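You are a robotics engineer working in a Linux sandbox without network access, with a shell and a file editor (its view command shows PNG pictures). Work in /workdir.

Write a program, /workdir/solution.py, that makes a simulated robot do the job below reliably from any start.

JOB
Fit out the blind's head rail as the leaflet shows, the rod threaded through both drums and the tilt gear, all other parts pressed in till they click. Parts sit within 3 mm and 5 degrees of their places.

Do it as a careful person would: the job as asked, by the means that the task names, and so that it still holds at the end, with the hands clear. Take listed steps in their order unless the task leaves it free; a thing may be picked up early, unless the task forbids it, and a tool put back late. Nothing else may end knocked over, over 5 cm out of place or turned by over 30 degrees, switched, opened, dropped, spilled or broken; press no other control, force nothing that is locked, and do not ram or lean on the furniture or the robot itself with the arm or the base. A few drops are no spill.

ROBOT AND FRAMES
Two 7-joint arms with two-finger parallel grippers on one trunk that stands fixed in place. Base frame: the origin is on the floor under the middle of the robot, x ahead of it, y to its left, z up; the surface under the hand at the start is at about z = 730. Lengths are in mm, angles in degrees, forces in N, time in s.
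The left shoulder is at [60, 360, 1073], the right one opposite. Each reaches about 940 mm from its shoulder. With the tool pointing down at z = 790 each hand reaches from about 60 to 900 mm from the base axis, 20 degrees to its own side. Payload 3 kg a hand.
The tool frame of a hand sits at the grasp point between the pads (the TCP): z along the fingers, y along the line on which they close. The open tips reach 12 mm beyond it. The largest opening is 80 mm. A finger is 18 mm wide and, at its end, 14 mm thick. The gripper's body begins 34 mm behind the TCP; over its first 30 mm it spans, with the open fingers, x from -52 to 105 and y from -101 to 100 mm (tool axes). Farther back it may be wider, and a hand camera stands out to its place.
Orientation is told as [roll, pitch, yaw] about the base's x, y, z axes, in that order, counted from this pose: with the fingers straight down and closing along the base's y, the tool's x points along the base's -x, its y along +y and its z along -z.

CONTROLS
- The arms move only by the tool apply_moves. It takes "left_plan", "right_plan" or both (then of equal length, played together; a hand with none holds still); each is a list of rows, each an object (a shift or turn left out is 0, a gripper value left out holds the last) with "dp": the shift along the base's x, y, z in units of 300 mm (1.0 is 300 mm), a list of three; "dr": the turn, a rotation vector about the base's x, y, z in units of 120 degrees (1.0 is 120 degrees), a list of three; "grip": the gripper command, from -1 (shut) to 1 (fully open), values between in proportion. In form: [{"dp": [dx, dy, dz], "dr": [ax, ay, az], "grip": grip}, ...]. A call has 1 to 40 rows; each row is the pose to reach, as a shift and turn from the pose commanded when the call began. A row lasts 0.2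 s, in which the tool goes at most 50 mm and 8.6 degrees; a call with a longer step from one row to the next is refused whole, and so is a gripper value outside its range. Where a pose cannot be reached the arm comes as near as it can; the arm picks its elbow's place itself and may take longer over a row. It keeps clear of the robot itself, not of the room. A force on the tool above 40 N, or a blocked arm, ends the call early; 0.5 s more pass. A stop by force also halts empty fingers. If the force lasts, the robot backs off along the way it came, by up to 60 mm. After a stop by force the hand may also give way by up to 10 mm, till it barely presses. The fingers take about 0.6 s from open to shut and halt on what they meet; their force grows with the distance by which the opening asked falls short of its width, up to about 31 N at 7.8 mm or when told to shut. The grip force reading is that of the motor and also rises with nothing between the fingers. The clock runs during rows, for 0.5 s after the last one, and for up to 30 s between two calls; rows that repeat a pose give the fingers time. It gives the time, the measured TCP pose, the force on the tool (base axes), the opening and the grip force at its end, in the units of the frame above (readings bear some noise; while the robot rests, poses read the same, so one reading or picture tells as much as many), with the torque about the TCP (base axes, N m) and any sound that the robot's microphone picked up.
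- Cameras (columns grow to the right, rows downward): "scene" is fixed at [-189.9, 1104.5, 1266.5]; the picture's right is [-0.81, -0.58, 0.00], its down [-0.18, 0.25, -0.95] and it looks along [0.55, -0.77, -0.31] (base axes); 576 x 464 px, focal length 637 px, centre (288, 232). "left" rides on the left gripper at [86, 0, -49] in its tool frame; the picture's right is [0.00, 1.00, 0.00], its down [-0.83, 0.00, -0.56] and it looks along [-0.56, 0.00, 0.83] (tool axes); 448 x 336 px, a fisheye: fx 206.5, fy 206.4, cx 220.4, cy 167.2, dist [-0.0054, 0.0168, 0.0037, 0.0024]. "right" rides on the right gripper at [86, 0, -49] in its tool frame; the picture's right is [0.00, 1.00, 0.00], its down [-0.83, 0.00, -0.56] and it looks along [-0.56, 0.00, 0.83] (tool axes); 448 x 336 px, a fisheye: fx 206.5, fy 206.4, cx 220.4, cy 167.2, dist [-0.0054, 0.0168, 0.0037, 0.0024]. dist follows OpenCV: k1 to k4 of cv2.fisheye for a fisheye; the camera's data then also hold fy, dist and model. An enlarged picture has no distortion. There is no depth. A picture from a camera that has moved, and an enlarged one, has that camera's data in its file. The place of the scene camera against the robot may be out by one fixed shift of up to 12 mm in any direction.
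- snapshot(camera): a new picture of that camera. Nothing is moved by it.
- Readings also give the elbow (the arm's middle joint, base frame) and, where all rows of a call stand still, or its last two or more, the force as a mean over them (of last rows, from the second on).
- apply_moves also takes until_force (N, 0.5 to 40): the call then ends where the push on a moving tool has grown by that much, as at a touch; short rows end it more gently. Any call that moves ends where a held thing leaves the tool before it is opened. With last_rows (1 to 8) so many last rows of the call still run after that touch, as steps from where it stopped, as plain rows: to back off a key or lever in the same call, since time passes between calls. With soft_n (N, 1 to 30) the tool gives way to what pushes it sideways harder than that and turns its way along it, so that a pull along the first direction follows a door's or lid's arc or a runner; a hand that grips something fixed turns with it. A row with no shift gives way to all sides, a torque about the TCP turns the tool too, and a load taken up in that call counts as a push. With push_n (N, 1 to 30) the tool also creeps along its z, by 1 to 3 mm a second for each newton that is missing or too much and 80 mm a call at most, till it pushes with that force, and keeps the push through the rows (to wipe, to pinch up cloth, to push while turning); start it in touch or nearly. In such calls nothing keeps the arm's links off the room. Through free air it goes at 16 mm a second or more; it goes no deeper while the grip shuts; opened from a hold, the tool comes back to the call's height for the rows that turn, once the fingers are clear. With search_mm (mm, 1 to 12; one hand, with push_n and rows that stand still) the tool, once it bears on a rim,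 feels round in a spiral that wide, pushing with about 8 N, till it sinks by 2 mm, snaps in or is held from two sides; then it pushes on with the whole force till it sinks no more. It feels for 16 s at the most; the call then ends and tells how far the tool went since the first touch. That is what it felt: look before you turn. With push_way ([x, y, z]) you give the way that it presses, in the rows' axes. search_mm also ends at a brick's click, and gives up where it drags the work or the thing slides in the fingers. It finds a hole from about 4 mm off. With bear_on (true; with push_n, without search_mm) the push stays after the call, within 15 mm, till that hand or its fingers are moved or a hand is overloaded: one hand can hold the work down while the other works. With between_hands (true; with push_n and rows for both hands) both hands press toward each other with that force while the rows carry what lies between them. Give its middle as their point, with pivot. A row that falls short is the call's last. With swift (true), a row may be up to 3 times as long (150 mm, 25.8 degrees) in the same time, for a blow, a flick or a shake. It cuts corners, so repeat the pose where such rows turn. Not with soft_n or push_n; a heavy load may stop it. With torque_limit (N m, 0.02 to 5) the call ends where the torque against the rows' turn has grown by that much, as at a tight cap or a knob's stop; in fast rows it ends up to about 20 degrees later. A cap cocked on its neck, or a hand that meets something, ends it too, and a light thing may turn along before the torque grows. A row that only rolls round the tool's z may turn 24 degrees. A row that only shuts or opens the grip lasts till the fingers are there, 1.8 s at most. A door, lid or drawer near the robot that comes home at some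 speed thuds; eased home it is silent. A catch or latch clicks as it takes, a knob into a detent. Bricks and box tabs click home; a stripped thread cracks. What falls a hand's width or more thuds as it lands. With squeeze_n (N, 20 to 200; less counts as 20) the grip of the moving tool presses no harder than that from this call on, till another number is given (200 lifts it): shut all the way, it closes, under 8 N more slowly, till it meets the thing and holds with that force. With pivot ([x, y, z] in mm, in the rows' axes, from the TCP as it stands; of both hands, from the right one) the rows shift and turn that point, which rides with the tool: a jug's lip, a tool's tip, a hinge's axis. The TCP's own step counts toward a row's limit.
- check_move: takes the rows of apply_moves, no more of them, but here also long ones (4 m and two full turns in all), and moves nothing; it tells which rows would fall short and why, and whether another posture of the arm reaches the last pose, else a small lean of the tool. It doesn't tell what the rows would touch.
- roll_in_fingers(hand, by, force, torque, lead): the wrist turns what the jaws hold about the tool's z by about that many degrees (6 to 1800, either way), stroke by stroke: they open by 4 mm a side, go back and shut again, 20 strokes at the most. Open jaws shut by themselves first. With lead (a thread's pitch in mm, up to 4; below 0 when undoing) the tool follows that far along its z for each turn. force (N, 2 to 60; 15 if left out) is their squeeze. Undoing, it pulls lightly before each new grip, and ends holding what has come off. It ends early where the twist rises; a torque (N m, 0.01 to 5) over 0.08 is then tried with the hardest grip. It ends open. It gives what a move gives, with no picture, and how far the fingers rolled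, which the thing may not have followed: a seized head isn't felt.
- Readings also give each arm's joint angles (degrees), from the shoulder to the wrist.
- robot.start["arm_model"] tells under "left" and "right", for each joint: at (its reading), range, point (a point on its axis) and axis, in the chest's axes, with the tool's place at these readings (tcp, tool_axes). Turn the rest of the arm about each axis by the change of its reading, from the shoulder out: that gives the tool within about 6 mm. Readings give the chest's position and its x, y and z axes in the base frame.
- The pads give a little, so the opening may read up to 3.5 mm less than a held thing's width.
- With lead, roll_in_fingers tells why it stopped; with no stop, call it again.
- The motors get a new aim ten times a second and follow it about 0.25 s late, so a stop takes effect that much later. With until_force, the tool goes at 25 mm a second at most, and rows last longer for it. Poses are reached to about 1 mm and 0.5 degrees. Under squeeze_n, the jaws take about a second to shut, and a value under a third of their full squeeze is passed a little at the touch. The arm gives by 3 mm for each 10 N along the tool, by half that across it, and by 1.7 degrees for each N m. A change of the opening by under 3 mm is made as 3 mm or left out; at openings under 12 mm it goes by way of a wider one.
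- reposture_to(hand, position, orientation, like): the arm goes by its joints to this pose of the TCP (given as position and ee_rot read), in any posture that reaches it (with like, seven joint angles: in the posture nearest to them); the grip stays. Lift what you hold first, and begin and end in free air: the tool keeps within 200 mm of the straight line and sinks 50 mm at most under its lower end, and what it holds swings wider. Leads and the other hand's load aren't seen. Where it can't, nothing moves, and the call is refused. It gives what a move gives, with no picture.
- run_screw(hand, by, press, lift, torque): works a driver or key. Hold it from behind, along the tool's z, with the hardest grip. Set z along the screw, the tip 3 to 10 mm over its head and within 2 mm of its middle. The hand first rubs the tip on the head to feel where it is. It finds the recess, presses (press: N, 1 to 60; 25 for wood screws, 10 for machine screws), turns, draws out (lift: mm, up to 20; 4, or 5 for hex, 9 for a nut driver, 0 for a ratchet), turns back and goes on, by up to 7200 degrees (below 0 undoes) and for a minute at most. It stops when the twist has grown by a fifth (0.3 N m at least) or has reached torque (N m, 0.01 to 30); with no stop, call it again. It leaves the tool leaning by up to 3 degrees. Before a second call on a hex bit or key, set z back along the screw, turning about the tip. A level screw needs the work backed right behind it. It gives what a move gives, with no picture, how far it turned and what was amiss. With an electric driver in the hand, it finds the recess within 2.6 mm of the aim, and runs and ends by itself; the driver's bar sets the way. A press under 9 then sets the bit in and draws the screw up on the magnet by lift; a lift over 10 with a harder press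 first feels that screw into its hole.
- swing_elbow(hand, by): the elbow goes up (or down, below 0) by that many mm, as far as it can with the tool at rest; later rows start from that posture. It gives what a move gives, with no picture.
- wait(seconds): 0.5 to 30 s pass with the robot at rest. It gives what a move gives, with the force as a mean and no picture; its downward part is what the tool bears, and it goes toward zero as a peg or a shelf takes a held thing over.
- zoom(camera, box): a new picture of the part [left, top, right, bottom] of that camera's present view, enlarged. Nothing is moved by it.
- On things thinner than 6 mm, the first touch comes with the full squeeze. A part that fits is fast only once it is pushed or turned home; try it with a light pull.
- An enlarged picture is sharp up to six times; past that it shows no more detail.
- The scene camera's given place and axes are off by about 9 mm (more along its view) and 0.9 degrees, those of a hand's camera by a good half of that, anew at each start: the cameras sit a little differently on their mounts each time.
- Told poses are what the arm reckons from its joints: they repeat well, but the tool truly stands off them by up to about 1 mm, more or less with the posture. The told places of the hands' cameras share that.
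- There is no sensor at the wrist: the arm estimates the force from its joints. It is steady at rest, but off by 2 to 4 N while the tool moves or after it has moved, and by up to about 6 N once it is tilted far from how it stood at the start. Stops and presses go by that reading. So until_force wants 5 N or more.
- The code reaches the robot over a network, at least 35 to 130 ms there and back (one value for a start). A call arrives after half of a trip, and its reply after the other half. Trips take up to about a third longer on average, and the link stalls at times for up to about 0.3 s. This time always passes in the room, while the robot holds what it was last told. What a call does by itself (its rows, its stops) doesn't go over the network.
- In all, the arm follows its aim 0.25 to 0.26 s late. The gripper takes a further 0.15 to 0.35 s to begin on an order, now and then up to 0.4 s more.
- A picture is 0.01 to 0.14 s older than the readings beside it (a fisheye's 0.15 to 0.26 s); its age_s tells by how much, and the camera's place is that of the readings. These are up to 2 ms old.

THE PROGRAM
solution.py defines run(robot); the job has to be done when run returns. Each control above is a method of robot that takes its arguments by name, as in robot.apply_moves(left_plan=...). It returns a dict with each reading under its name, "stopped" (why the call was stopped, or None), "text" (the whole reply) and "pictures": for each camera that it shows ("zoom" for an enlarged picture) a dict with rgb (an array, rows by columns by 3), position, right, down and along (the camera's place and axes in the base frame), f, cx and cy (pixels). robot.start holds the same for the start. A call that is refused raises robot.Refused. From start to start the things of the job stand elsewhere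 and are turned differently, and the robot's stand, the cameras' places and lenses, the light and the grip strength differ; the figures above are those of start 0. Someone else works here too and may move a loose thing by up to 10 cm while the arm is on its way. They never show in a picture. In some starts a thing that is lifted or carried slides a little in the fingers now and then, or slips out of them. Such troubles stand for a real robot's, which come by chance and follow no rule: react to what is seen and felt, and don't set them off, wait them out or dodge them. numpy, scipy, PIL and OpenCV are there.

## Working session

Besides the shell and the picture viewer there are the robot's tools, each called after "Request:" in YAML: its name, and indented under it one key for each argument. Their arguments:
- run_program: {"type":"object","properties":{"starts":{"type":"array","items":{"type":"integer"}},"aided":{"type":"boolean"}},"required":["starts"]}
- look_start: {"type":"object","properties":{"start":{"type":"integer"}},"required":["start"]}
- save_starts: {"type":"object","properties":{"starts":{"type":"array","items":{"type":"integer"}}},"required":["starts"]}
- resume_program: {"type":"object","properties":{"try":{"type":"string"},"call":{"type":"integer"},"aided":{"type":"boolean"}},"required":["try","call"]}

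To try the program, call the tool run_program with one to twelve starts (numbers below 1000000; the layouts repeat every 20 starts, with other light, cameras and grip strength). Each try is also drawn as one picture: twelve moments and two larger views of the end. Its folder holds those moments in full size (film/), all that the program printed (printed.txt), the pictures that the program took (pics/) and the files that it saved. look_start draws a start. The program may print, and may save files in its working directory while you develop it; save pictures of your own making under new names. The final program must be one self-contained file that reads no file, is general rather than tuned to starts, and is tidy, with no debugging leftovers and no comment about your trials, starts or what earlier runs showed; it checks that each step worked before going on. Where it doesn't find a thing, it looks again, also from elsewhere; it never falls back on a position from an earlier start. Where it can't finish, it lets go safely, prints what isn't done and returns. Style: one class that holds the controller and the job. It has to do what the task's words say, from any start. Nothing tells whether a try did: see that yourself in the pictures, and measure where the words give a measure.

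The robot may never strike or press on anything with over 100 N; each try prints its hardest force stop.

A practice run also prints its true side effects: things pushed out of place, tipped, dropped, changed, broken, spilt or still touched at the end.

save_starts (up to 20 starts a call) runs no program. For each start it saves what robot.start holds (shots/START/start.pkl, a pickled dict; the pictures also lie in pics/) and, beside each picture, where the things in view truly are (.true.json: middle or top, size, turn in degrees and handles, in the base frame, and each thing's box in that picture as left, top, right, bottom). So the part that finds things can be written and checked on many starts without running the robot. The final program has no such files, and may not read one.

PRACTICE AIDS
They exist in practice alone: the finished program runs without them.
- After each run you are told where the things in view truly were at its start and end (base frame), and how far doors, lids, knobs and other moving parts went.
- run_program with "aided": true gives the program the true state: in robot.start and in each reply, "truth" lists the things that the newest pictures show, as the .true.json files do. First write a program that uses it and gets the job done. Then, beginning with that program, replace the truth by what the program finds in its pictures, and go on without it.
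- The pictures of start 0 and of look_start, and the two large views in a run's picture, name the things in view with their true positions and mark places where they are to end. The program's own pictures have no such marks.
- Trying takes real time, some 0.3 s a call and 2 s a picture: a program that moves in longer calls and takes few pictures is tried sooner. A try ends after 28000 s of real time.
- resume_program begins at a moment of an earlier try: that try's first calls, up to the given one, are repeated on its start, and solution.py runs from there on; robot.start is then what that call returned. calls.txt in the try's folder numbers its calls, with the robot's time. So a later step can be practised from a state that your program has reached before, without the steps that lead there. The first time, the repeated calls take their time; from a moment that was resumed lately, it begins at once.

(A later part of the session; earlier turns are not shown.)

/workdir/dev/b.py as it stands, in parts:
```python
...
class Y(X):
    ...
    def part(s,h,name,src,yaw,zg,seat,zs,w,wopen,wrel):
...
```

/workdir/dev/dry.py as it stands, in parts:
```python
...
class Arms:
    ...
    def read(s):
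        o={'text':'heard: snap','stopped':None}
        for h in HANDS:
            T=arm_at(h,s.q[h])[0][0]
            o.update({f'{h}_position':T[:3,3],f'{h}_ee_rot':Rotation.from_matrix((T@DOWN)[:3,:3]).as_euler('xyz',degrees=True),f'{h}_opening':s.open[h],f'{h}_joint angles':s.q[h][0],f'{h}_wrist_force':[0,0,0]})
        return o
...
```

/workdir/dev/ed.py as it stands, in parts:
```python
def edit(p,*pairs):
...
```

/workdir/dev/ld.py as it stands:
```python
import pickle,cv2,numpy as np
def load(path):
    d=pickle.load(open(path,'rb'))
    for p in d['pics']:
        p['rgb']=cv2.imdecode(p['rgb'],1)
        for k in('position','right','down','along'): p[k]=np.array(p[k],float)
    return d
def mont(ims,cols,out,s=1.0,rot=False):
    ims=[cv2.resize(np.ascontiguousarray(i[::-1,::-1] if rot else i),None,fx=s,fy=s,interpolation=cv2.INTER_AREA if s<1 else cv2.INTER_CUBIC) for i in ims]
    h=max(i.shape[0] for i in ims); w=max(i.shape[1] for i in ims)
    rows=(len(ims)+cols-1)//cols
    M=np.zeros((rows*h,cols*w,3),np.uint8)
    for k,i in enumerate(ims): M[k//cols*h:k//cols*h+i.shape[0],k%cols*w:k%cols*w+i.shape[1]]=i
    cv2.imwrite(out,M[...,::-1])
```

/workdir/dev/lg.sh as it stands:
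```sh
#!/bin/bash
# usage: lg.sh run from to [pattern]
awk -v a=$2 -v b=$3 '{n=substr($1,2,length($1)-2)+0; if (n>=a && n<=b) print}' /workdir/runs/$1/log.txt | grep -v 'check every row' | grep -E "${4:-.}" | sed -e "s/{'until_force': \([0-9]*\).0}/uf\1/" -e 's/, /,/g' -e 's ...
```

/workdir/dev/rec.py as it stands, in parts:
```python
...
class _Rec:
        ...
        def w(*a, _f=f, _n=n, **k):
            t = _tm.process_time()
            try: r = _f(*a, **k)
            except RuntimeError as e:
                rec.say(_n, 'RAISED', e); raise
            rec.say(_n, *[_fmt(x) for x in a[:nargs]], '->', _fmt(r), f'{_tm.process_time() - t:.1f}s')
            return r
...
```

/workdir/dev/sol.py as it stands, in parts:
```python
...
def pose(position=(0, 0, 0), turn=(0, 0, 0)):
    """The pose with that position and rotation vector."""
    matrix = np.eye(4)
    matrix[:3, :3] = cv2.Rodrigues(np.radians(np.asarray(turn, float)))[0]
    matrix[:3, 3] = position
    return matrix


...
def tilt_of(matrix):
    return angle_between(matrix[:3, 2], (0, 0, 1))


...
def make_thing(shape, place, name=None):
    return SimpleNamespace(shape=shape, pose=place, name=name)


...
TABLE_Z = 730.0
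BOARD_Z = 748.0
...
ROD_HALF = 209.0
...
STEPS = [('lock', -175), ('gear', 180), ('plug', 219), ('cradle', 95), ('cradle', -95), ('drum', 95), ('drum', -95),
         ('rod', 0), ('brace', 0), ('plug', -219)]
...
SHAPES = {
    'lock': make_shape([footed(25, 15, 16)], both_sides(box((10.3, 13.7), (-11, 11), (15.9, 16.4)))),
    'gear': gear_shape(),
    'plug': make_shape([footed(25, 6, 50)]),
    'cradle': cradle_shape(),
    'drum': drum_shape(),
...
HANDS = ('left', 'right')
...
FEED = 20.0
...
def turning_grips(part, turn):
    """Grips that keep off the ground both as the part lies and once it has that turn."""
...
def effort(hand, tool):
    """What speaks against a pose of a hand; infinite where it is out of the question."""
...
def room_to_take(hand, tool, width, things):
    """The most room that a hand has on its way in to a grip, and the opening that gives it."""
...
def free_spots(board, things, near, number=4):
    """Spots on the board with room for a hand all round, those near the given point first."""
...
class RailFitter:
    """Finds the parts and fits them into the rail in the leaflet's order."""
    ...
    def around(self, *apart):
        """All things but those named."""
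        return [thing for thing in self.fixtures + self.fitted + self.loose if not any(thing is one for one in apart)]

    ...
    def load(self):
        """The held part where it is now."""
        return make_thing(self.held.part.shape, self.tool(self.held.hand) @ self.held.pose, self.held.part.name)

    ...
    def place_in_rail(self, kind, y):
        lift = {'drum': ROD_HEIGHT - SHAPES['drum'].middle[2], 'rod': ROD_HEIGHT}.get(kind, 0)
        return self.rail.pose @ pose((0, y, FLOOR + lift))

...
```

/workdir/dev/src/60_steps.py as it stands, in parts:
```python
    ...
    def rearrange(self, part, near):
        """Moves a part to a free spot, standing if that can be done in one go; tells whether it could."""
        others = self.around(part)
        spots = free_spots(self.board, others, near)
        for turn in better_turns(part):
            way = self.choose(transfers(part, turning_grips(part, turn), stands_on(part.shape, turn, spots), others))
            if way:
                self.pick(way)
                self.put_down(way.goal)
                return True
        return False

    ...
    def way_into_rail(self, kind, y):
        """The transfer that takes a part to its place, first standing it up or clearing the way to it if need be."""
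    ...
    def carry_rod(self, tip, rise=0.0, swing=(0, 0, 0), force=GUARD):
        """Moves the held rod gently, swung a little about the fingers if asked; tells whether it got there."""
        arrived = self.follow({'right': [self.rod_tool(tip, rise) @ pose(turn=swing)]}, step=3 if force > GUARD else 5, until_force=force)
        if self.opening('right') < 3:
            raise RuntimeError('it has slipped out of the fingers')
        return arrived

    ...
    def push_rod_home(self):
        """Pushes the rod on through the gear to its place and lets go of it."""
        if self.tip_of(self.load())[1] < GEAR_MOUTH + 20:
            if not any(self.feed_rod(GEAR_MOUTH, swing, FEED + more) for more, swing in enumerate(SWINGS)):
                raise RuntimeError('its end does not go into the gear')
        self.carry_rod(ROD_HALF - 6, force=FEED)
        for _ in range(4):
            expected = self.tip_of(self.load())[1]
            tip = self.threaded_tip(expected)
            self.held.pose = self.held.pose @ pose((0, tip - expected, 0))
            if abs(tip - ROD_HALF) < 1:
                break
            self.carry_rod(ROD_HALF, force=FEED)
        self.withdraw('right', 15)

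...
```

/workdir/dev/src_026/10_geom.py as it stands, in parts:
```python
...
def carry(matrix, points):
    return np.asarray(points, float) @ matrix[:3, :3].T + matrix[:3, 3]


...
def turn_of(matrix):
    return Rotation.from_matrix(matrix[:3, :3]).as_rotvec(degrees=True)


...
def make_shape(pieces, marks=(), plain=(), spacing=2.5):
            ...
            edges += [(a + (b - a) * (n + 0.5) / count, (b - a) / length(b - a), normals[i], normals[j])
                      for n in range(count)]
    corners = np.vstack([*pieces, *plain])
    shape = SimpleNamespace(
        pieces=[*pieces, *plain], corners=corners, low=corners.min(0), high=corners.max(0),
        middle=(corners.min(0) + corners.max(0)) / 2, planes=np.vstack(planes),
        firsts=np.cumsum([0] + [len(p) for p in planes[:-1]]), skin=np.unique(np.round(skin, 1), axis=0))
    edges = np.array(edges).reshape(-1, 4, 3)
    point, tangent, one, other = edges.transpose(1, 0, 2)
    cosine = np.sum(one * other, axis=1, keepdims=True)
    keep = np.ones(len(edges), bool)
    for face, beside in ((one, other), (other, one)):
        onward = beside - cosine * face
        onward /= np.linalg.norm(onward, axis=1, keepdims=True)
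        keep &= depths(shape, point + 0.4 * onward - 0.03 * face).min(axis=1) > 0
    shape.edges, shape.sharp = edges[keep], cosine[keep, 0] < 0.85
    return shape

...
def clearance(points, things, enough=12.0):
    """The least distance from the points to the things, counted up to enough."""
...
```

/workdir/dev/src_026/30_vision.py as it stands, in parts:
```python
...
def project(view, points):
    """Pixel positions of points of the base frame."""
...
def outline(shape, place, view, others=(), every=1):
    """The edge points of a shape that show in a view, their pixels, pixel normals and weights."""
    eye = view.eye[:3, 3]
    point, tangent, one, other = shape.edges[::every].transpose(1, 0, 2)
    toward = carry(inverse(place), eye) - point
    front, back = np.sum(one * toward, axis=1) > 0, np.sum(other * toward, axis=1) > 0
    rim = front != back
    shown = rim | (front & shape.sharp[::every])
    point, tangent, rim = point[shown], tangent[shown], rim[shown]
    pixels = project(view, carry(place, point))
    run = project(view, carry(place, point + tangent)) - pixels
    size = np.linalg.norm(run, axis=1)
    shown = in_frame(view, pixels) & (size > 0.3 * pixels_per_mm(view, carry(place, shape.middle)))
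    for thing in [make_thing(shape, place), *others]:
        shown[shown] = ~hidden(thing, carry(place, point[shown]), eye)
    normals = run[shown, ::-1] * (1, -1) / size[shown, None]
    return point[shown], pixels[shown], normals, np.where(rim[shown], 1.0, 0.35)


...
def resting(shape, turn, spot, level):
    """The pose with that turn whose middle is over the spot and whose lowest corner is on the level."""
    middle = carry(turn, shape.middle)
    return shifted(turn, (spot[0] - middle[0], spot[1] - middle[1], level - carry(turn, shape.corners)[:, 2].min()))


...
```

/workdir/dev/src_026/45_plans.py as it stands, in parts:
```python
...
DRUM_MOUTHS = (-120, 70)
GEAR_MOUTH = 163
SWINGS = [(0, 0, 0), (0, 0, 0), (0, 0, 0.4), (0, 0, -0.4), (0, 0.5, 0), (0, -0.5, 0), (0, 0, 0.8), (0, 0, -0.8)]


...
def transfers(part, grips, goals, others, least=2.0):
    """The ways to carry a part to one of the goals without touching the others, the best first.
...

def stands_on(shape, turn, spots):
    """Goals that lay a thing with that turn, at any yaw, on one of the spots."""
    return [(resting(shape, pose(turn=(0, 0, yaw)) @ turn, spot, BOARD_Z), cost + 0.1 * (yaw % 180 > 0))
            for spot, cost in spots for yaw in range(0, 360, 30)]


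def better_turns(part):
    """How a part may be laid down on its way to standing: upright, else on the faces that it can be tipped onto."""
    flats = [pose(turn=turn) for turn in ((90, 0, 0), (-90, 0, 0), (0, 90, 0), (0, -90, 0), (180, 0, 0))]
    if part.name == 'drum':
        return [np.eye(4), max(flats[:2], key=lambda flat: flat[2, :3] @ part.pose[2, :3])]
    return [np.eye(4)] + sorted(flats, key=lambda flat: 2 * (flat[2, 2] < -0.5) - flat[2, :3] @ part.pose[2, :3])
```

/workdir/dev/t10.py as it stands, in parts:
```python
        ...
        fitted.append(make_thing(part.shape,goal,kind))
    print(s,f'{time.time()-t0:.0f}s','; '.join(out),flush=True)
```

```bash
cd /workdir/dev; W=190 bash lg.sh 026_start79 237 520 'choose|FOUND plug' | cut -c1-150 | awk 'NR<=16 || NR>58' | head -32; cat > t28.py <<'E'
from rl import *
import time
from replay import Player
def job_from(run,i):
    st=pickle.load(open(f'/workdir/runs/{run}/state.pkl','rb')); s=st['states'][i]
    job=RailFitter(SimpleNamespace(start=s['readings']))
    mk=lambda T:[make_thing(SHAPES[t[0]],np.array(t[1]),t[0]) for t in T]
    job.mounts,job.casts,job.steps=s['mounts'],s['casts'],s['steps']
    job.fixtures,job.loose,job.fitted=mk(s['things']),mk(s['loose']),mk(s['fitted'])
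    job.board,job.rail,job.rests,job.table=job.fixtures[:4]
    return job
if __name__=='__main__':
    job=job_from('026_start79',345); part=job.loose[0]; print(part.pose.round(2)); others=job.around(part)
    spots=free_spots(job.board,others,job.place_in_rail('plug',-219)[:3,3]); print([(s.round().tolist(),round(c,2)) for s,c in spots])
    G=turning_grips(part,np.eye(4)); print(len(G))
    for g in sorted(G,key=lambda g:g.cost)[:12]:
        T=part.pose@g.pose
        print(g.pose[:3,3].round(),round(g.cost,2),'lean',round(180-tilt_of(T)),T[:3,2].round(2),[(h[0],round(effort(h,T),2),np.round(room_to_take(h,T,g.width,[*others,part])[0],1)) for h in HANDS])
E
python3 t28.py | sed 's/np.float64//g'
```

```text
[246] FOUND plug [579.63,-155.8,754.0] [3.69,125.57,125.57] 0
[246] choose -> None 0.0s
[246] choose -> {hand=right grip={pose=<[0.0,12.0,28.0] [104.1,104.1,-37.9]> width=50.00 cost=0.65} opening=60.00} 0.9s
[265] choose -> {hand=right grip={pose=<[0.0,0.0,47.0] [0.0,180.0,0.0]> width=12.00 cost=0.00} opening=26.00} 0.2s
[284] FOUND plug [505.7,-143.76,754.0] [90.0,0.68,0.68] 0
[284] choose -> None 0.0s
[284] choose -> None 0.8s
[284] choose -> {hand=right grip={pose=<[0.0,12.0,25.0] [72.9,-72.9,66.8]> width=50.00 cost=0.57} opening=64.00} 3.3s
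[297] choose -> None 0.0s
[297] choose -> None 0.5s
[297] choose -> {hand=right grip={pose=<[0.0,12.0,25.0] [72.9,-72.9,66.8]> width=50.00 cost=0.57} opening=64.00} 2.7s
[309] choose -> None 0.0s
[309] choose -> None 0.5s
[309] choose -> {hand=right grip={pose=<[0.0,12.0,25.0] [72.9,-72.9,66.8]> width=50.00 cost=0.57} opening=64.00} 2.5s
[321] choose -> None 0.0s
[321] choose -> None 0.7s
[514] choose -> {hand=right grip={pose=<[0.0,0.0,51.5] [127.3,127.3,0.0]> width=50.00 cost=0.50} opening=64.00} 0.5s
[[   1.      0.      0.    489.62]
 [   0.      0.     -1.   -147.95]
 [   0.      1.      0.    754.  ]
 [   0.      0.      0.      1.  ]]
[([490.0, -173.0, 748.0], (0.14)), ([610.0, -3.0, 748.0], (0.2)), ([489.0, -263.0, 748.0], (0.27)), ([579.0, -293.0, 748.0], (0.34))]
24
[ 0. 12. 25.] 0.62 lean 30 [ 0.    0.5  -0.87] [('l', 1.04, (3.1)), ('r', inf, (3.1))]
[ 0. 12. 28.] 0.62 lean 30 [ 0.    0.5  -0.87] [('l', inf, (1.3)), ('r', 0.24, (1.3))]
[ 0. 12. 28.] 0.63 lean 35 [ 0.    0.57 -0.82] [('l', inf, (3.0)), ('r', inf, (3.0))]
[ 0. 12. 28.] 0.63 lean 35 [ 0.    0.57 -0.82] [('l', inf, (-inf)), ('r', 0.31, (-inf))]
[ 0. 12. 28.] 0.64 lean 40 [ 0.    0.64 -0.77] [('l', inf, (3.0)), ('r', inf, (3.0))]
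[ 0. 12. 28.] 0.64 lean 40 [ 0.    0.64 -0.77] [('l', inf, (-inf)), ('r', 0.39, (-inf))]
[ 0. 12. 28.] 0.64 lean 45 [ 0.    0.71 -0.71] [('l', inf, (3.2)), ('r', inf, (3.2))]
[ 0. 12. 28.] 0.64 lean 45 [ 0.    0.71 -0.71] [('l', inf, (-inf)), ('r', 0.47, (-inf))]
[ 0. 12. 28.] 0.65 lean 50 [ 0.    0.77 -0.64] [('l', inf, (3.4)), ('r', inf, (3.4))]
[ 0. 12. 28.] 0.65 lean 50 [ 0.    0.77 -0.64] [('l', inf, (-inf)), ('r', 0.57, (-inf))]
[ 0. 12. 28.] 0.66 lean 55 [ 0.    0.82 -0.57] [('l', inf, (-inf)), ('r', 0.68, (-inf))]
[ 0. 12. 28.] 0.68 lean 60 [ 0.    0.87 -0.5 ] [('l', inf, (-inf)), ('r', 0.79, (-inf))]
```

```bash
cd /workdir/dev; python3 - <<'E'
from ed import edit
edit('45_plans.py',
(("def stands_on(","def better_turns("),'''def stands_on(part, turn, spots):
    """Goals that lay a part with that turn, at any yaw, on one of the spots, and not as it lies already."""
    goals = [(resting(part.shape, pose(turn=(0, 0, yaw)) @ turn, spot, BOARD_Z), cost + 0.1 * (yaw % 180 > 0))
             for spot, cost in spots for yaw in range(0, 360, 30)]
    corners = carry(part.pose, part.shape.corners)
    return [(place, cost) for place, cost in goals if np.abs(carry(place, part.shape.corners) - corners).max() > 12]


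'''))
s=open('src/45_plans.py').read()
s+='''

def ways_to_lay(part, turn, spots, others):
    """The transfers that lay a part with that turn on one of the spots, where it stands or can be stood up from."""
    grips, goals = turning_grips(part, turn), stands_on(part, turn, spots)
    if grips and tilt_of(turn) > 1:
        onward, stands = turning_grips(make_thing(part.shape, turn), np.eye(4)), stands_on(part, np.eye(4), spots)
        goals = [goal for goal in goals if any(transfers(make_thing(part.shape, goal[0]), onward, stands, others))]
    return transfers(part, grips, goals, others)
'''
open('src/45_plans.py','w').write(s)
edit('45_plans.py',("GEAR_MOUTH = 163\n","GEAR_MOUTH = 163\nROD_STOP = ROD_HALF - 0.8\n"))
edit('60_steps.py',("transfers(part, turning_grips(part, turn), stands_on(part.shape, turn, spots), others))","ways_to_lay(part, turn, spots, others))"),
("self.carry_rod(ROD_HALF - 6, force=FEED)","self.carry_rod(ROD_STOP - 4, force=FEED)"),
("abs(tip - ROD_HALF) < 1:","abs(tip - ROD_STOP) < 1:"),("self.carry_rod(ROD_HALF, force=FEED)","self.carry_rod(ROD_STOP, force=FEED)"))
edit('10_geom.py',("    point, tangent, one, other = edges.transpose(1, 0, 2)\n    cosine","    point, _, one, other = edges.transpose(1, 0, 2)\n    cosine"))
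edit('30_vision.py',("""    run = project(view, carry(place, point + tangent)) - pixels
    size = np.linalg.norm(run, axis=1)""","""    course = project(view, carry(place, point + tangent)) - pixels
    size = np.linalg.norm(course, axis=1)"""),("normals = run[shown","normals = course[shown"))
E
cd ..; python3 dev/build.py; cd dev; cat > t29.py <<'E'
"""Planning only: parts lying in all ways at many places; how many moves till they can be seated."""
from t28 import *
import itertools
run,i,seed,N=sys.argv[1],int(sys.argv[2]),int(sys.argv[3]),int(sys.argv[4]); rng=np.random.default_rng(seed)
job=job_from(run,i); base=list(job.loose)
for trial in range(N):
    kind,y=[s for s in STEPS if s[0]!='rod' and s in job.steps][rng.integers(len(job.steps)-(('rod',0) in job.steps))]
    job.loose=[t for t in base if t.name!=kind]; sh=SHAPES[kind]
    turn=[(90,0,0),(-90,0,0),(0,90,0),(0,-90,0),(180,0,0)][rng.integers(5)] if kind!='drum' else (0,0,0)
    if kind=='plug' and rng.random()<0.7: turn=[(90,0,0),(-90,0,0)][rng.integers(2)]
    for _ in range(200):
        loc=np.array([rng.uniform(-125,230),rng.uniform(-380,380),0]); c=carry(job.board.pose,loc); yaw=rng.uniform(0,360)
        if 125<loc[0]<190: continue
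        P=resting(sh,pose(turn=(0,0,yaw))@pose(turn=turn),c,BOARD_Z if loc[0]<150 else TABLE_Z)
        if clearance(carry(P,sh.skin),[o for o in job.around() if o.name not in('board','table')])>3: break
    part=make_thing(sh,P,kind); job.loose.append(part); moves=[]; t0=time.time(); res='FAIL'
    job.pick=lambda way: setattr(job,'_w',way)
    def put(goal): job._w.part.pose=goal; moves.append(f'{job._w.part.name[:2]}{job._w.hand[0]}{tilt_of(goal):.0f}')
    job.put_down=put; job.missing=lambda: {}
    keep=[(t,t.pose) for t in base]
    for job.mishaps in (1,2,3):
        try: job.way_into_rail(kind,y); res='ok'; break
        except RuntimeError as e: moves.append(str(e)[3:14])
    for t,p in keep: t.pose=p
    if res!='ok' or len(moves)>2 or time.time()-t0>40: print(run[-2:],kind,turn,loc[:2].round(),round(yaw),res,moves,f'{time.time()-t0:.0f}s',flush=True)
    else: print(f'{kind[:2]}{len(moves)}',end=' ',flush=True)
print()
E
export OMP_NUM_THREADS=1 OPENBLAS_NUM_THREADS=1; python3 - <<'E'
from t28 import *
job=job_from('026_start79',345); part=job.loose[0]; job.mishaps=1
job.pick=lambda way: setattr(job,'_w',way)
def put(goal): job._w.part.pose=goal; print(job._w.hand,goal[:3,3].round(),turn_of(goal).round())
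job.put_down=put; t=time.time(); w=job.way_into_rail('plug',-219); print(w.hand,time.time()-t)
E
(timeout 500 python3 t29.py 026_start72 63 1 30 > out/d1.txt 2>&1 & timeout 500 python3 t29.py 026_start79 62 2 30 > out/d2.txt 2>&1; wait); cat out/d1.txt; echo; cat out/d2.txt
```

```text
right [ 502. -151.  754.] [ 88. -24. -24.]
left [ 490. -173.  748.] [ 0.  0. 60.]
right 39.154505252838135
cr1 72 plug (90, 0, 0) [ 47. 365.] 346 ok ['pll90', 'pll0'] 44s
br1 dr1 cr1 dr0 dr0 
br1 cr1 br1 pl2 79 cradle (90, 0, 0) [58. 71.] 310 ok ['crr90', 'crr0'] 69s
pl1 dr1 dr0 79 gear (0, -90, 0) [ 54. 332.] 270 ok ['gel90', 'gel0'] 135s
ge1 cr1 dr0 br1 79 cradle (180, 0, 0) [  61. -375.] 53 ok ['crr90', 'crr0'] 55s
79 cradle (180, 0, 0) [-104. -221.] 203 ok ['crl90', 'crl0'] 61s
pl2 cr1 br1 br1 dr1 
```

```bash
cd /workdir; ls; ls dev dev/src; wc -l dev/src/*.py; diff -r dev/src_026 dev/src
```

```text
__pycache__
dev
pics
runs
shots
solution.py
start0
dev:
b.py
base.py
base2.py
build.py
dry.py
dry2.sh
ed.py
jl.py
k1.py
k2.py
last_good_dev.py
ld.py
lg.sh
mk_test.py
mont.py
ortho.py
out
rec.py
replay.py
rl.py
run_job.py
run_survey.py
sm.py
sol.py
src
src_018
src_020
src_026
src_before_arms
t1.py
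t10.py
t11.py
t12.py
t13.py
t14.py
t15.py
t16.py
t17.py
t18.py
t19.py
t2.py
t20.py
t21.py
t22.py
t23.py
t24.py
t25.py
t26.py
t27.py
t28.py
t29.py
t3.py
t4.py
t5.py
t6.py
t7.py
t8.py
t9.py
tv.py
unused.py

dev/src:
10_geom.py
20_models.py
30_vision.py
40_grips.py
42_arms.py
45_plans.py
50_job.py
60_steps.py
   171 dev/src/10_geom.py
   115 dev/src/20_models.py
   497 dev/src/30_vision.py
    90 dev/src/40_grips.py
    90 dev/src/42_arms.py
   156 dev/src/45_plans.py
   331 dev/src/50_job.py
   500 dev/src/60_steps.py
  1950 total
diff -r dev/src_026/10_geom.py dev/src/10_geom.py
126c126
<     point, tangent, one, other = edges.transpose(1, 0, 2)
---
>     point, _, one, other = edges.transpose(1, 0, 2)
diff -r dev/src_026/30_vision.py dev/src/30_vision.py
59,60c59,60
<     run = project(view, carry(place, point + tangent)) - pixels
<     size = np.linalg.norm(run, axis=1)
---
>     course = project(view, carry(place, point + tangent)) - pixels
>     size = np.linalg.norm(course, axis=1)
64c64
<     normals = run[shown, ::-1] * (1, -1) / size[shown, None]
---
>     normals = course[shown, ::-1] * (1, -1) / size[shown, None]
diff -r dev/src_026/45_plans.py dev/src/45_plans.py
20a21
> ROD_STOP = ROD_HALF - 0.8
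133,136c134,139
< def stands_on(shape, turn, spots):
<     """Goals that lay a thing with that turn, at any yaw, on one of the spots."""
<     return [(resting(shape, pose(turn=(0, 0, yaw)) @ turn, spot, BOARD_Z), cost + 0.1 * (yaw % 180 > 0))
<             for spot, cost in spots for yaw in range(0, 360, 30)]
---
> def stands_on(part, turn, spots):
>     """Goals that lay a part with that turn, at any yaw, on one of the spots, and not as it lies already."""
>     goals = [(resting(part.shape, pose(turn=(0, 0, yaw)) @ turn, spot, BOARD_Z), cost + 0.1 * (yaw % 180 > 0))
>              for spot, cost in spots for yaw in range(0, 360, 30)]
>     corners = carry(part.pose, part.shape.corners)
>     return [(place, cost) for place, cost in goals if np.abs(carry(place, part.shape.corners) - corners).max() > 12]
144a148,156
> 
> 
> def ways_to_lay(part, turn, spots, others):
>     """The transfers that lay a part with that turn on one of the spots, where it stands or can be stood up from."""
>     grips, goals = turning_grips(part, turn), stands_on(part, turn, spots)
>     if grips and tilt_of(turn) > 1:
>         onward, stands = turning_grips(make_thing(part.shape, turn), np.eye(4)), stands_on(part, np.eye(4), spots)
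>         goals = [goal for goal in goals if any(transfers(make_thing(part.shape, goal[0]), onward, stands, others))]
>     return transfers(part, grips, goals, others)
diff -r dev/src_026/60_steps.py dev/src/60_steps.py
117c117
<             way = self.choose(transfers(part, turning_grips(part, turn), stands_on(part.shape, turn, spots), others))
---
>             way = self.choose(ways_to_lay(part, turn, spots, others))
396c396
<         self.carry_rod(ROD_HALF - 6, force=FEED)
---
>         self.carry_rod(ROD_STOP - 4, force=FEED)
401c401
<             if abs(tip - ROD_HALF) < 1:
---
>             if abs(tip - ROD_STOP) < 1:
403c403
<             self.carry_rod(ROD_HALF, force=FEED)
---
>             self.carry_rod(ROD_STOP, force=FEED)
```

```bash
cd /workdir; cat dev/src/45_plans.py; cat dev/t29.py dev/t28.py
```

```text
# ---------------------------------------------------------------- planning grasps

GRIP_SITES = {  # for putting a part into the rail: the axis that the fingers close along, x and z of the TCP
    'lock': [(1, 0, 22), (1, 8, 22)],
    'gear': [(1, 0, 41), (1, 0, 47), (1, 0, 52)],
    'plug': [(1, 0, 47), (1, 0, 53), (0, 0, 51.5)],
    'cradle': [(1, 6, 24), (1, 14, 36)],
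    'drum': [(1, 0, 20), (1, 0, 25)],
    'brace': [(1, 0, 45), (1, 0, 52)],
}
MOST_LEAN = 63
APPROACH = 55
RELEASE = 7
FIRST_GRIP_Y = -27
LAST_GRIP_Y = -138
ROD_GRIP_HEIGHT = 7.0
OVER_LOCK = 7.5  # the TCP's least height over the drums' line at which the fingertips pass over the cord lock
DRUM_MOUTHS = (-120, 70)
GEAR_MOUTH = 163
ROD_STOP = ROD_HALF - 0.8
SWINGS = [(0, 0, 0), (0, 0, 0), (0, 0, 0.4), (0, 0, -0.4), (0, 0.5, 0), (0, -0.5, 0), (0, 0, 0.8), (0, 0, -0.8)]


def make_grip(shape, axis, place, cost):
    """A way to hold a thing: the tool's pose in the thing's frame, and the width between the pads."""
    return SimpleNamespace(pose=place, width=(shape.high - shape.low)[axis], cost=cost)


def seating_grips(kind):
    """The grips from above with which a part can go into the rail."""
    return [make_grip(SHAPES[kind], axis, pose((x, 0, z), (0, 0, yaw + 90 * (axis == 0))) @ pose(turn=(0, lean, 0)) @ DOWN,
                      0.25 * rank + abs(lean) / (30 if axis else 12))
            for rank, (axis, offset, z) in enumerate(GRIP_SITES[kind])
            for x in {offset, -offset} for yaw in (0, 180) for lean in (0, -12, 12, -24, 24)]


def rod_grip(y, height=ROD_GRIP_HEIGHT):
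    """The grip across the rod, with the camera looking toward its leading end."""
    return make_grip(SHAPES['rod'], 0, pose((0, y, height), (0, 0, 90)) @ DOWN, 0)


def turning_grips(part, turn):
    """Grips that keep off the ground both as the part lies and once it has that turn."""
    shape, ups, grips = part.shape, np.array([part.pose[2, :3], turn[2, :3]]), []
    grounds = (shape.corners @ ups.T).min(axis=0)
    pad = box(np.linspace(-8, 8, 7), (0,), np.linspace(-4.5, 11, 7))
    for axis in np.flatnonzero(np.abs(ups).max(axis=0) < 0.6):
        closing, first, second = np.roll(np.eye(3), -axis, axis=0)
        width = (shape.high - shape.low)[axis]
        hand = np.vstack([carry(thing.pose, thing.shape.corners) for thing in gripper(np.eye(4), width + 10)])
        sites = shape.middle + shift_grid(33, 3)[:, :2] @ [first, second]
        for angle, sign in itertools.product(range(0, 360, 5), (1, -1)):
            frame = pose(turn=closing * angle)
            frame[:3, :3] = frame[:3, :3] @ np.transpose([sign * first, sign * closing, np.cross(first, closing)])
            if np.max(ups @ frame[:3, 2]) > -np.cos(np.radians(MOST_LEAN)):
                continue
            free = sites[np.all(sites @ ups.T + (carry(frame, hand) @ ups.T).min(axis=0) > grounds + 2.5, axis=1)]
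            touched = (free[:, None] + carry(frame, pad)).reshape(-1, 3)
            contact = np.min([(depths(shape, touched + side * closing * (width / 2 - 2)).min(axis=1) < 0).reshape(len(free), len(pad))
                              .mean(axis=1) for side in (1, -1)], axis=0)
            costs = 0.6 * (1 - contact) + np.linalg.norm(free + 3 * frame[:3, 2] - shape.middle, axis=1) / 50
            while np.any(contact > 0.18):
                best = np.where(contact > 0.18, costs, np.inf).argmin()
                grips.append(make_grip(shape, axis, shifted(frame, free[best]), costs[best]))
                contact[np.linalg.norm(free - free[best], axis=1) < 13] = 0
    return grips


def effort(hand, tool):
    """What speaks against a pose of a hand; infinite where it is out of the question."""
    lean, yaw = angle_between(tool[:3, 2], (0, 0, -1)), yaw_and_lean(hand, tool)[0]
    reach = wrist_of(hand, tool) - shoulder(hand)
    cramp = ROOMY - length(reach[:2])
    strain = max(abs(yaw) / 150, (length(reach) - 450) / 260, cramp / 68, 0)
    if lean > MOST_LEAN or strain > 1:
        return np.inf
    return (lean / 70) ** 2 + ((yaw - 45 * SIDE[hand]) / 280) ** 2 + strain ** 3 + max(cramp - 25, 0) / 40


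def room_to_take(hand, tool, width, things):
    """The most room that a hand has on its way in to a grip, and the opening that gives it."""
    best = (-np.inf, None)
    for opening in (width + 14, width + 10, width + 6):
        room = room_for(hand, tool, opening, things)
        if room > max(best[0], 0):
            room = min(room, *(room_for(hand, tool @ pose((0, 0, -back)), opening, things) for back in (20, APPROACH)))
        if room < best[0] or room < -5:
            break
        best = room, opening
    return best


def transfers(part, grips, goals, others, least=2.0):
    """The ways to carry a part to one of the goals without touching the others, the best first.

    A goal is a pose of the part and its cost.
    """
    queue, count, takes = [], itertools.count(), {}
    for grip, hand in itertools.product(grips, HANDS):
        queue.append((grip.cost + effort(hand, part.pose @ grip.pose), next(count), hand, grip, None))
    heapq.heapify(queue)
    while queue and queue[0][0] < np.inf:
        cost, _, hand, grip, goal = heapq.heappop(queue)
        if goal is None:
            room, takes[hand, id(grip)] = room_to_take(hand, part.pose @ grip.pose, grip.width, [*others, part])
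            for place, extra in goals if room >= least else ():
                extra += effort(hand, place @ grip.pose) + 0.4 * max(4.5 - room, 0)
                heapq.heappush(queue, (cost + extra, next(count), hand, grip, place))
        elif room_for(hand, goal @ grip.pose, grip.width + RELEASE, others) > 1.2:
            yield SimpleNamespace(part=part, hand=hand, grip=grip, opening=takes[hand, id(grip)], goal=goal)


def path_of(way):
    """The poses that the hand goes through in a transfer, from over the part on."""
    held, back = SimpleNamespace(part=way.part, pose=inverse(way.grip.pose)), pose((0, 0, -APPROACH))
    take, put = way.part.pose @ way.grip.pose, way.goal @ way.grip.pose
    return [raised(take @ back), take @ back, take, raised(take, held), raised(put, held), put, put @ back, raised(put @ back)]


def free_spots(board, things, near, number=4):
    """Spots on the board with room for a hand all round, those near the given point first."""
    grid = carry(board.pose, box(np.arange(-110, 111, 10), np.arange(-350, 351, 10), (0,)))
    things = [thing for thing in things if thing.name not in ('board', 'table')]
    rooms = np.array([clearance(spot + box((0,), (0,), (6, 21, 40)), things, 75) for spot in grid])
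    costs = np.where(rooms > 38, (75 - rooms) / 30 + np.linalg.norm(grid - near, axis=1) / 700, np.inf)
    spots = []
    while len(spots) < number and costs.min() < np.inf:
        spots.append((grid[costs.argmin()], costs.min()))
        costs[np.linalg.norm(grid - spots[-1][0], axis=1) < 90] = np.inf
    return spots


def stands_on(part, turn, spots):
    """Goals that lay a part with that turn, at any yaw, on one of the spots, and not as it lies already."""
    goals = [(resting(part.shape, pose(turn=(0, 0, yaw)) @ turn, spot, BOARD_Z), cost + 0.1 * (yaw % 180 > 0))
             for spot, cost in spots for yaw in range(0, 360, 30)]
    corners = carry(part.pose, part.shape.corners)
    return [(place, cost) for place, cost in goals if np.abs(carry(place, part.shape.corners) - corners).max() > 12]


def better_turns(part):
    """How a part may be laid down on its way to standing: upright, else on the faces that it can be tipped onto."""
    flats = [pose(turn=turn) for turn in ((90, 0, 0), (-90, 0, 0), (0, 90, 0), (0, -90, 0), (180, 0, 0))]
    if part.name == 'drum':
        return [np.eye(4), max(flats[:2], key=lambda flat: flat[2, :3] @ part.pose[2, :3])]
    return [np.eye(4)] + sorted(flats, key=lambda flat: 2 * (flat[2, 2] < -0.5) - flat[2, :3] @ part.pose[2, :3])


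def ways_to_lay(part, turn, spots, others):
    """The transfers that lay a part with that turn on one of the spots, where it stands or can be stood up from."""
    grips, goals = turning_grips(part, turn), stands_on(part, turn, spots)
    if grips and tilt_of(turn) > 1:
        onward, stands = turning_grips(make_thing(part.shape, turn), np.eye(4)), stands_on(part, np.eye(4), spots)
        goals = [goal for goal in goals if any(transfers(make_thing(part.shape, goal[0]), onward, stands, others))]
    return transfers(part, grips, goals, others)
"""Planning only: parts lying in all ways at many places; how many moves till they can be seated."""
from t28 import *
import itertools
run,i,seed,N=sys.argv[1],int(sys.argv[2]),int(sys.argv[3]),int(sys.argv[4]); rng=np.random.default_rng(seed)
job=job_from(run,i); base=list(job.loose)
for trial in range(N):
    kind,y=[s for s in STEPS if s[0]!='rod' and s in job.steps][rng.integers(len(job.steps)-(('rod',0) in job.steps))]
    job.loose=[t for t in base if t.name!=kind]; sh=SHAPES[kind]
    turn=[(90,0,0),(-90,0,0),(0,90,0),(0,-90,0),(180,0,0)][rng.integers(5)] if kind!='drum' else (0,0,0)
    if kind=='plug' and rng.random()<0.7: turn=[(90,0,0),(-90,0,0)][rng.integers(2)]
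    for _ in range(200):
        loc=np.array([rng.uniform(-125,230),rng.uniform(-380,380),0]); c=carry(job.board.pose,loc); yaw=rng.uniform(0,360)
        if 125<loc[0]<190: continue
        P=resting(sh,pose(turn=(0,0,yaw))@pose(turn=turn),c,BOARD_Z if loc[0]<150 else TABLE_Z)
        if clearance(carry(P,sh.skin),[o for o in job.around() if o.name not in('board','table')])>3: break
    part=make_thing(sh,P,kind); job.loose.append(part); moves=[]; t0=time.time(); res='FAIL'
    job.pick=lambda way: setattr(job,'_w',way)
    def put(goal): job._w.part.pose=goal; moves.append(f'{job._w.part.name[:2]}{job._w.hand[0]}{tilt_of(goal):.0f}')
    job.put_down=put; job.missing=lambda: {}
    keep=[(t,t.pose) for t in base]
    for job.mishaps in (1,2,3):
        try: job.way_into_rail(kind,y); res='ok'; break
        except RuntimeError as e: moves.append(str(e)[3:14])
    for t,p in keep: t.pose=p
    if res!='ok' or len(moves)>2 or time.time()-t0>40: print(run[-2:],kind,turn,loc[:2].round(),round(yaw),res,moves,f'{time.time()-t0:.0f}s',flush=True)
    else: print(f'{kind[:2]}{len(moves)}',end=' ',flush=True)
print()
from rl import *
import time
from replay import Player
def job_from(run,i):
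    st=pickle.load(open(f'/workdir/runs/{run}/state.pkl','rb')); s=st['states'][i]
    job=RailFitter(SimpleNamespace(start=s['readings']))
    mk=lambda T:[make_thing(SHAPES[t[0]],np.array(t[1]),t[0]) for t in T]
    job.mounts,job.casts,job.steps=s['mounts'],s['casts'],s['steps']
    job.fixtures,job.loose,job.fitted=mk(s['things']),mk(s['loose']),mk(s['fitted'])
    job.board,job.rail,job.rests,job.table=job.fixtures[:4]
    return job
if __name__=='__main__':
    job=job_from('026_start79',345); part=job.loose[0]; print(part.pose.round(2)); others=job.around(part)
    spots=free_spots(job.board,others,job.place_in_rail('plug',-219)[:3,3]); print([(s.round().tolist(),round(c,2)) for s,c in spots])
    G=turning_grips(part,np.eye(4)); print(len(G))
    for g in sorted(G,key=lambda g:g.cost)[:12]:
        T=part.pose@g.pose
        print(g.pose[:3,3].round(),round(g.cost,2),'lean',round(180-tilt_of(T)),T[:3,2].round(2),[(h[0],round(effort(h,T),2),np.round(room_to_take(h,T,g.width,[*others,part])[0],1)) for h in HANDS])
```

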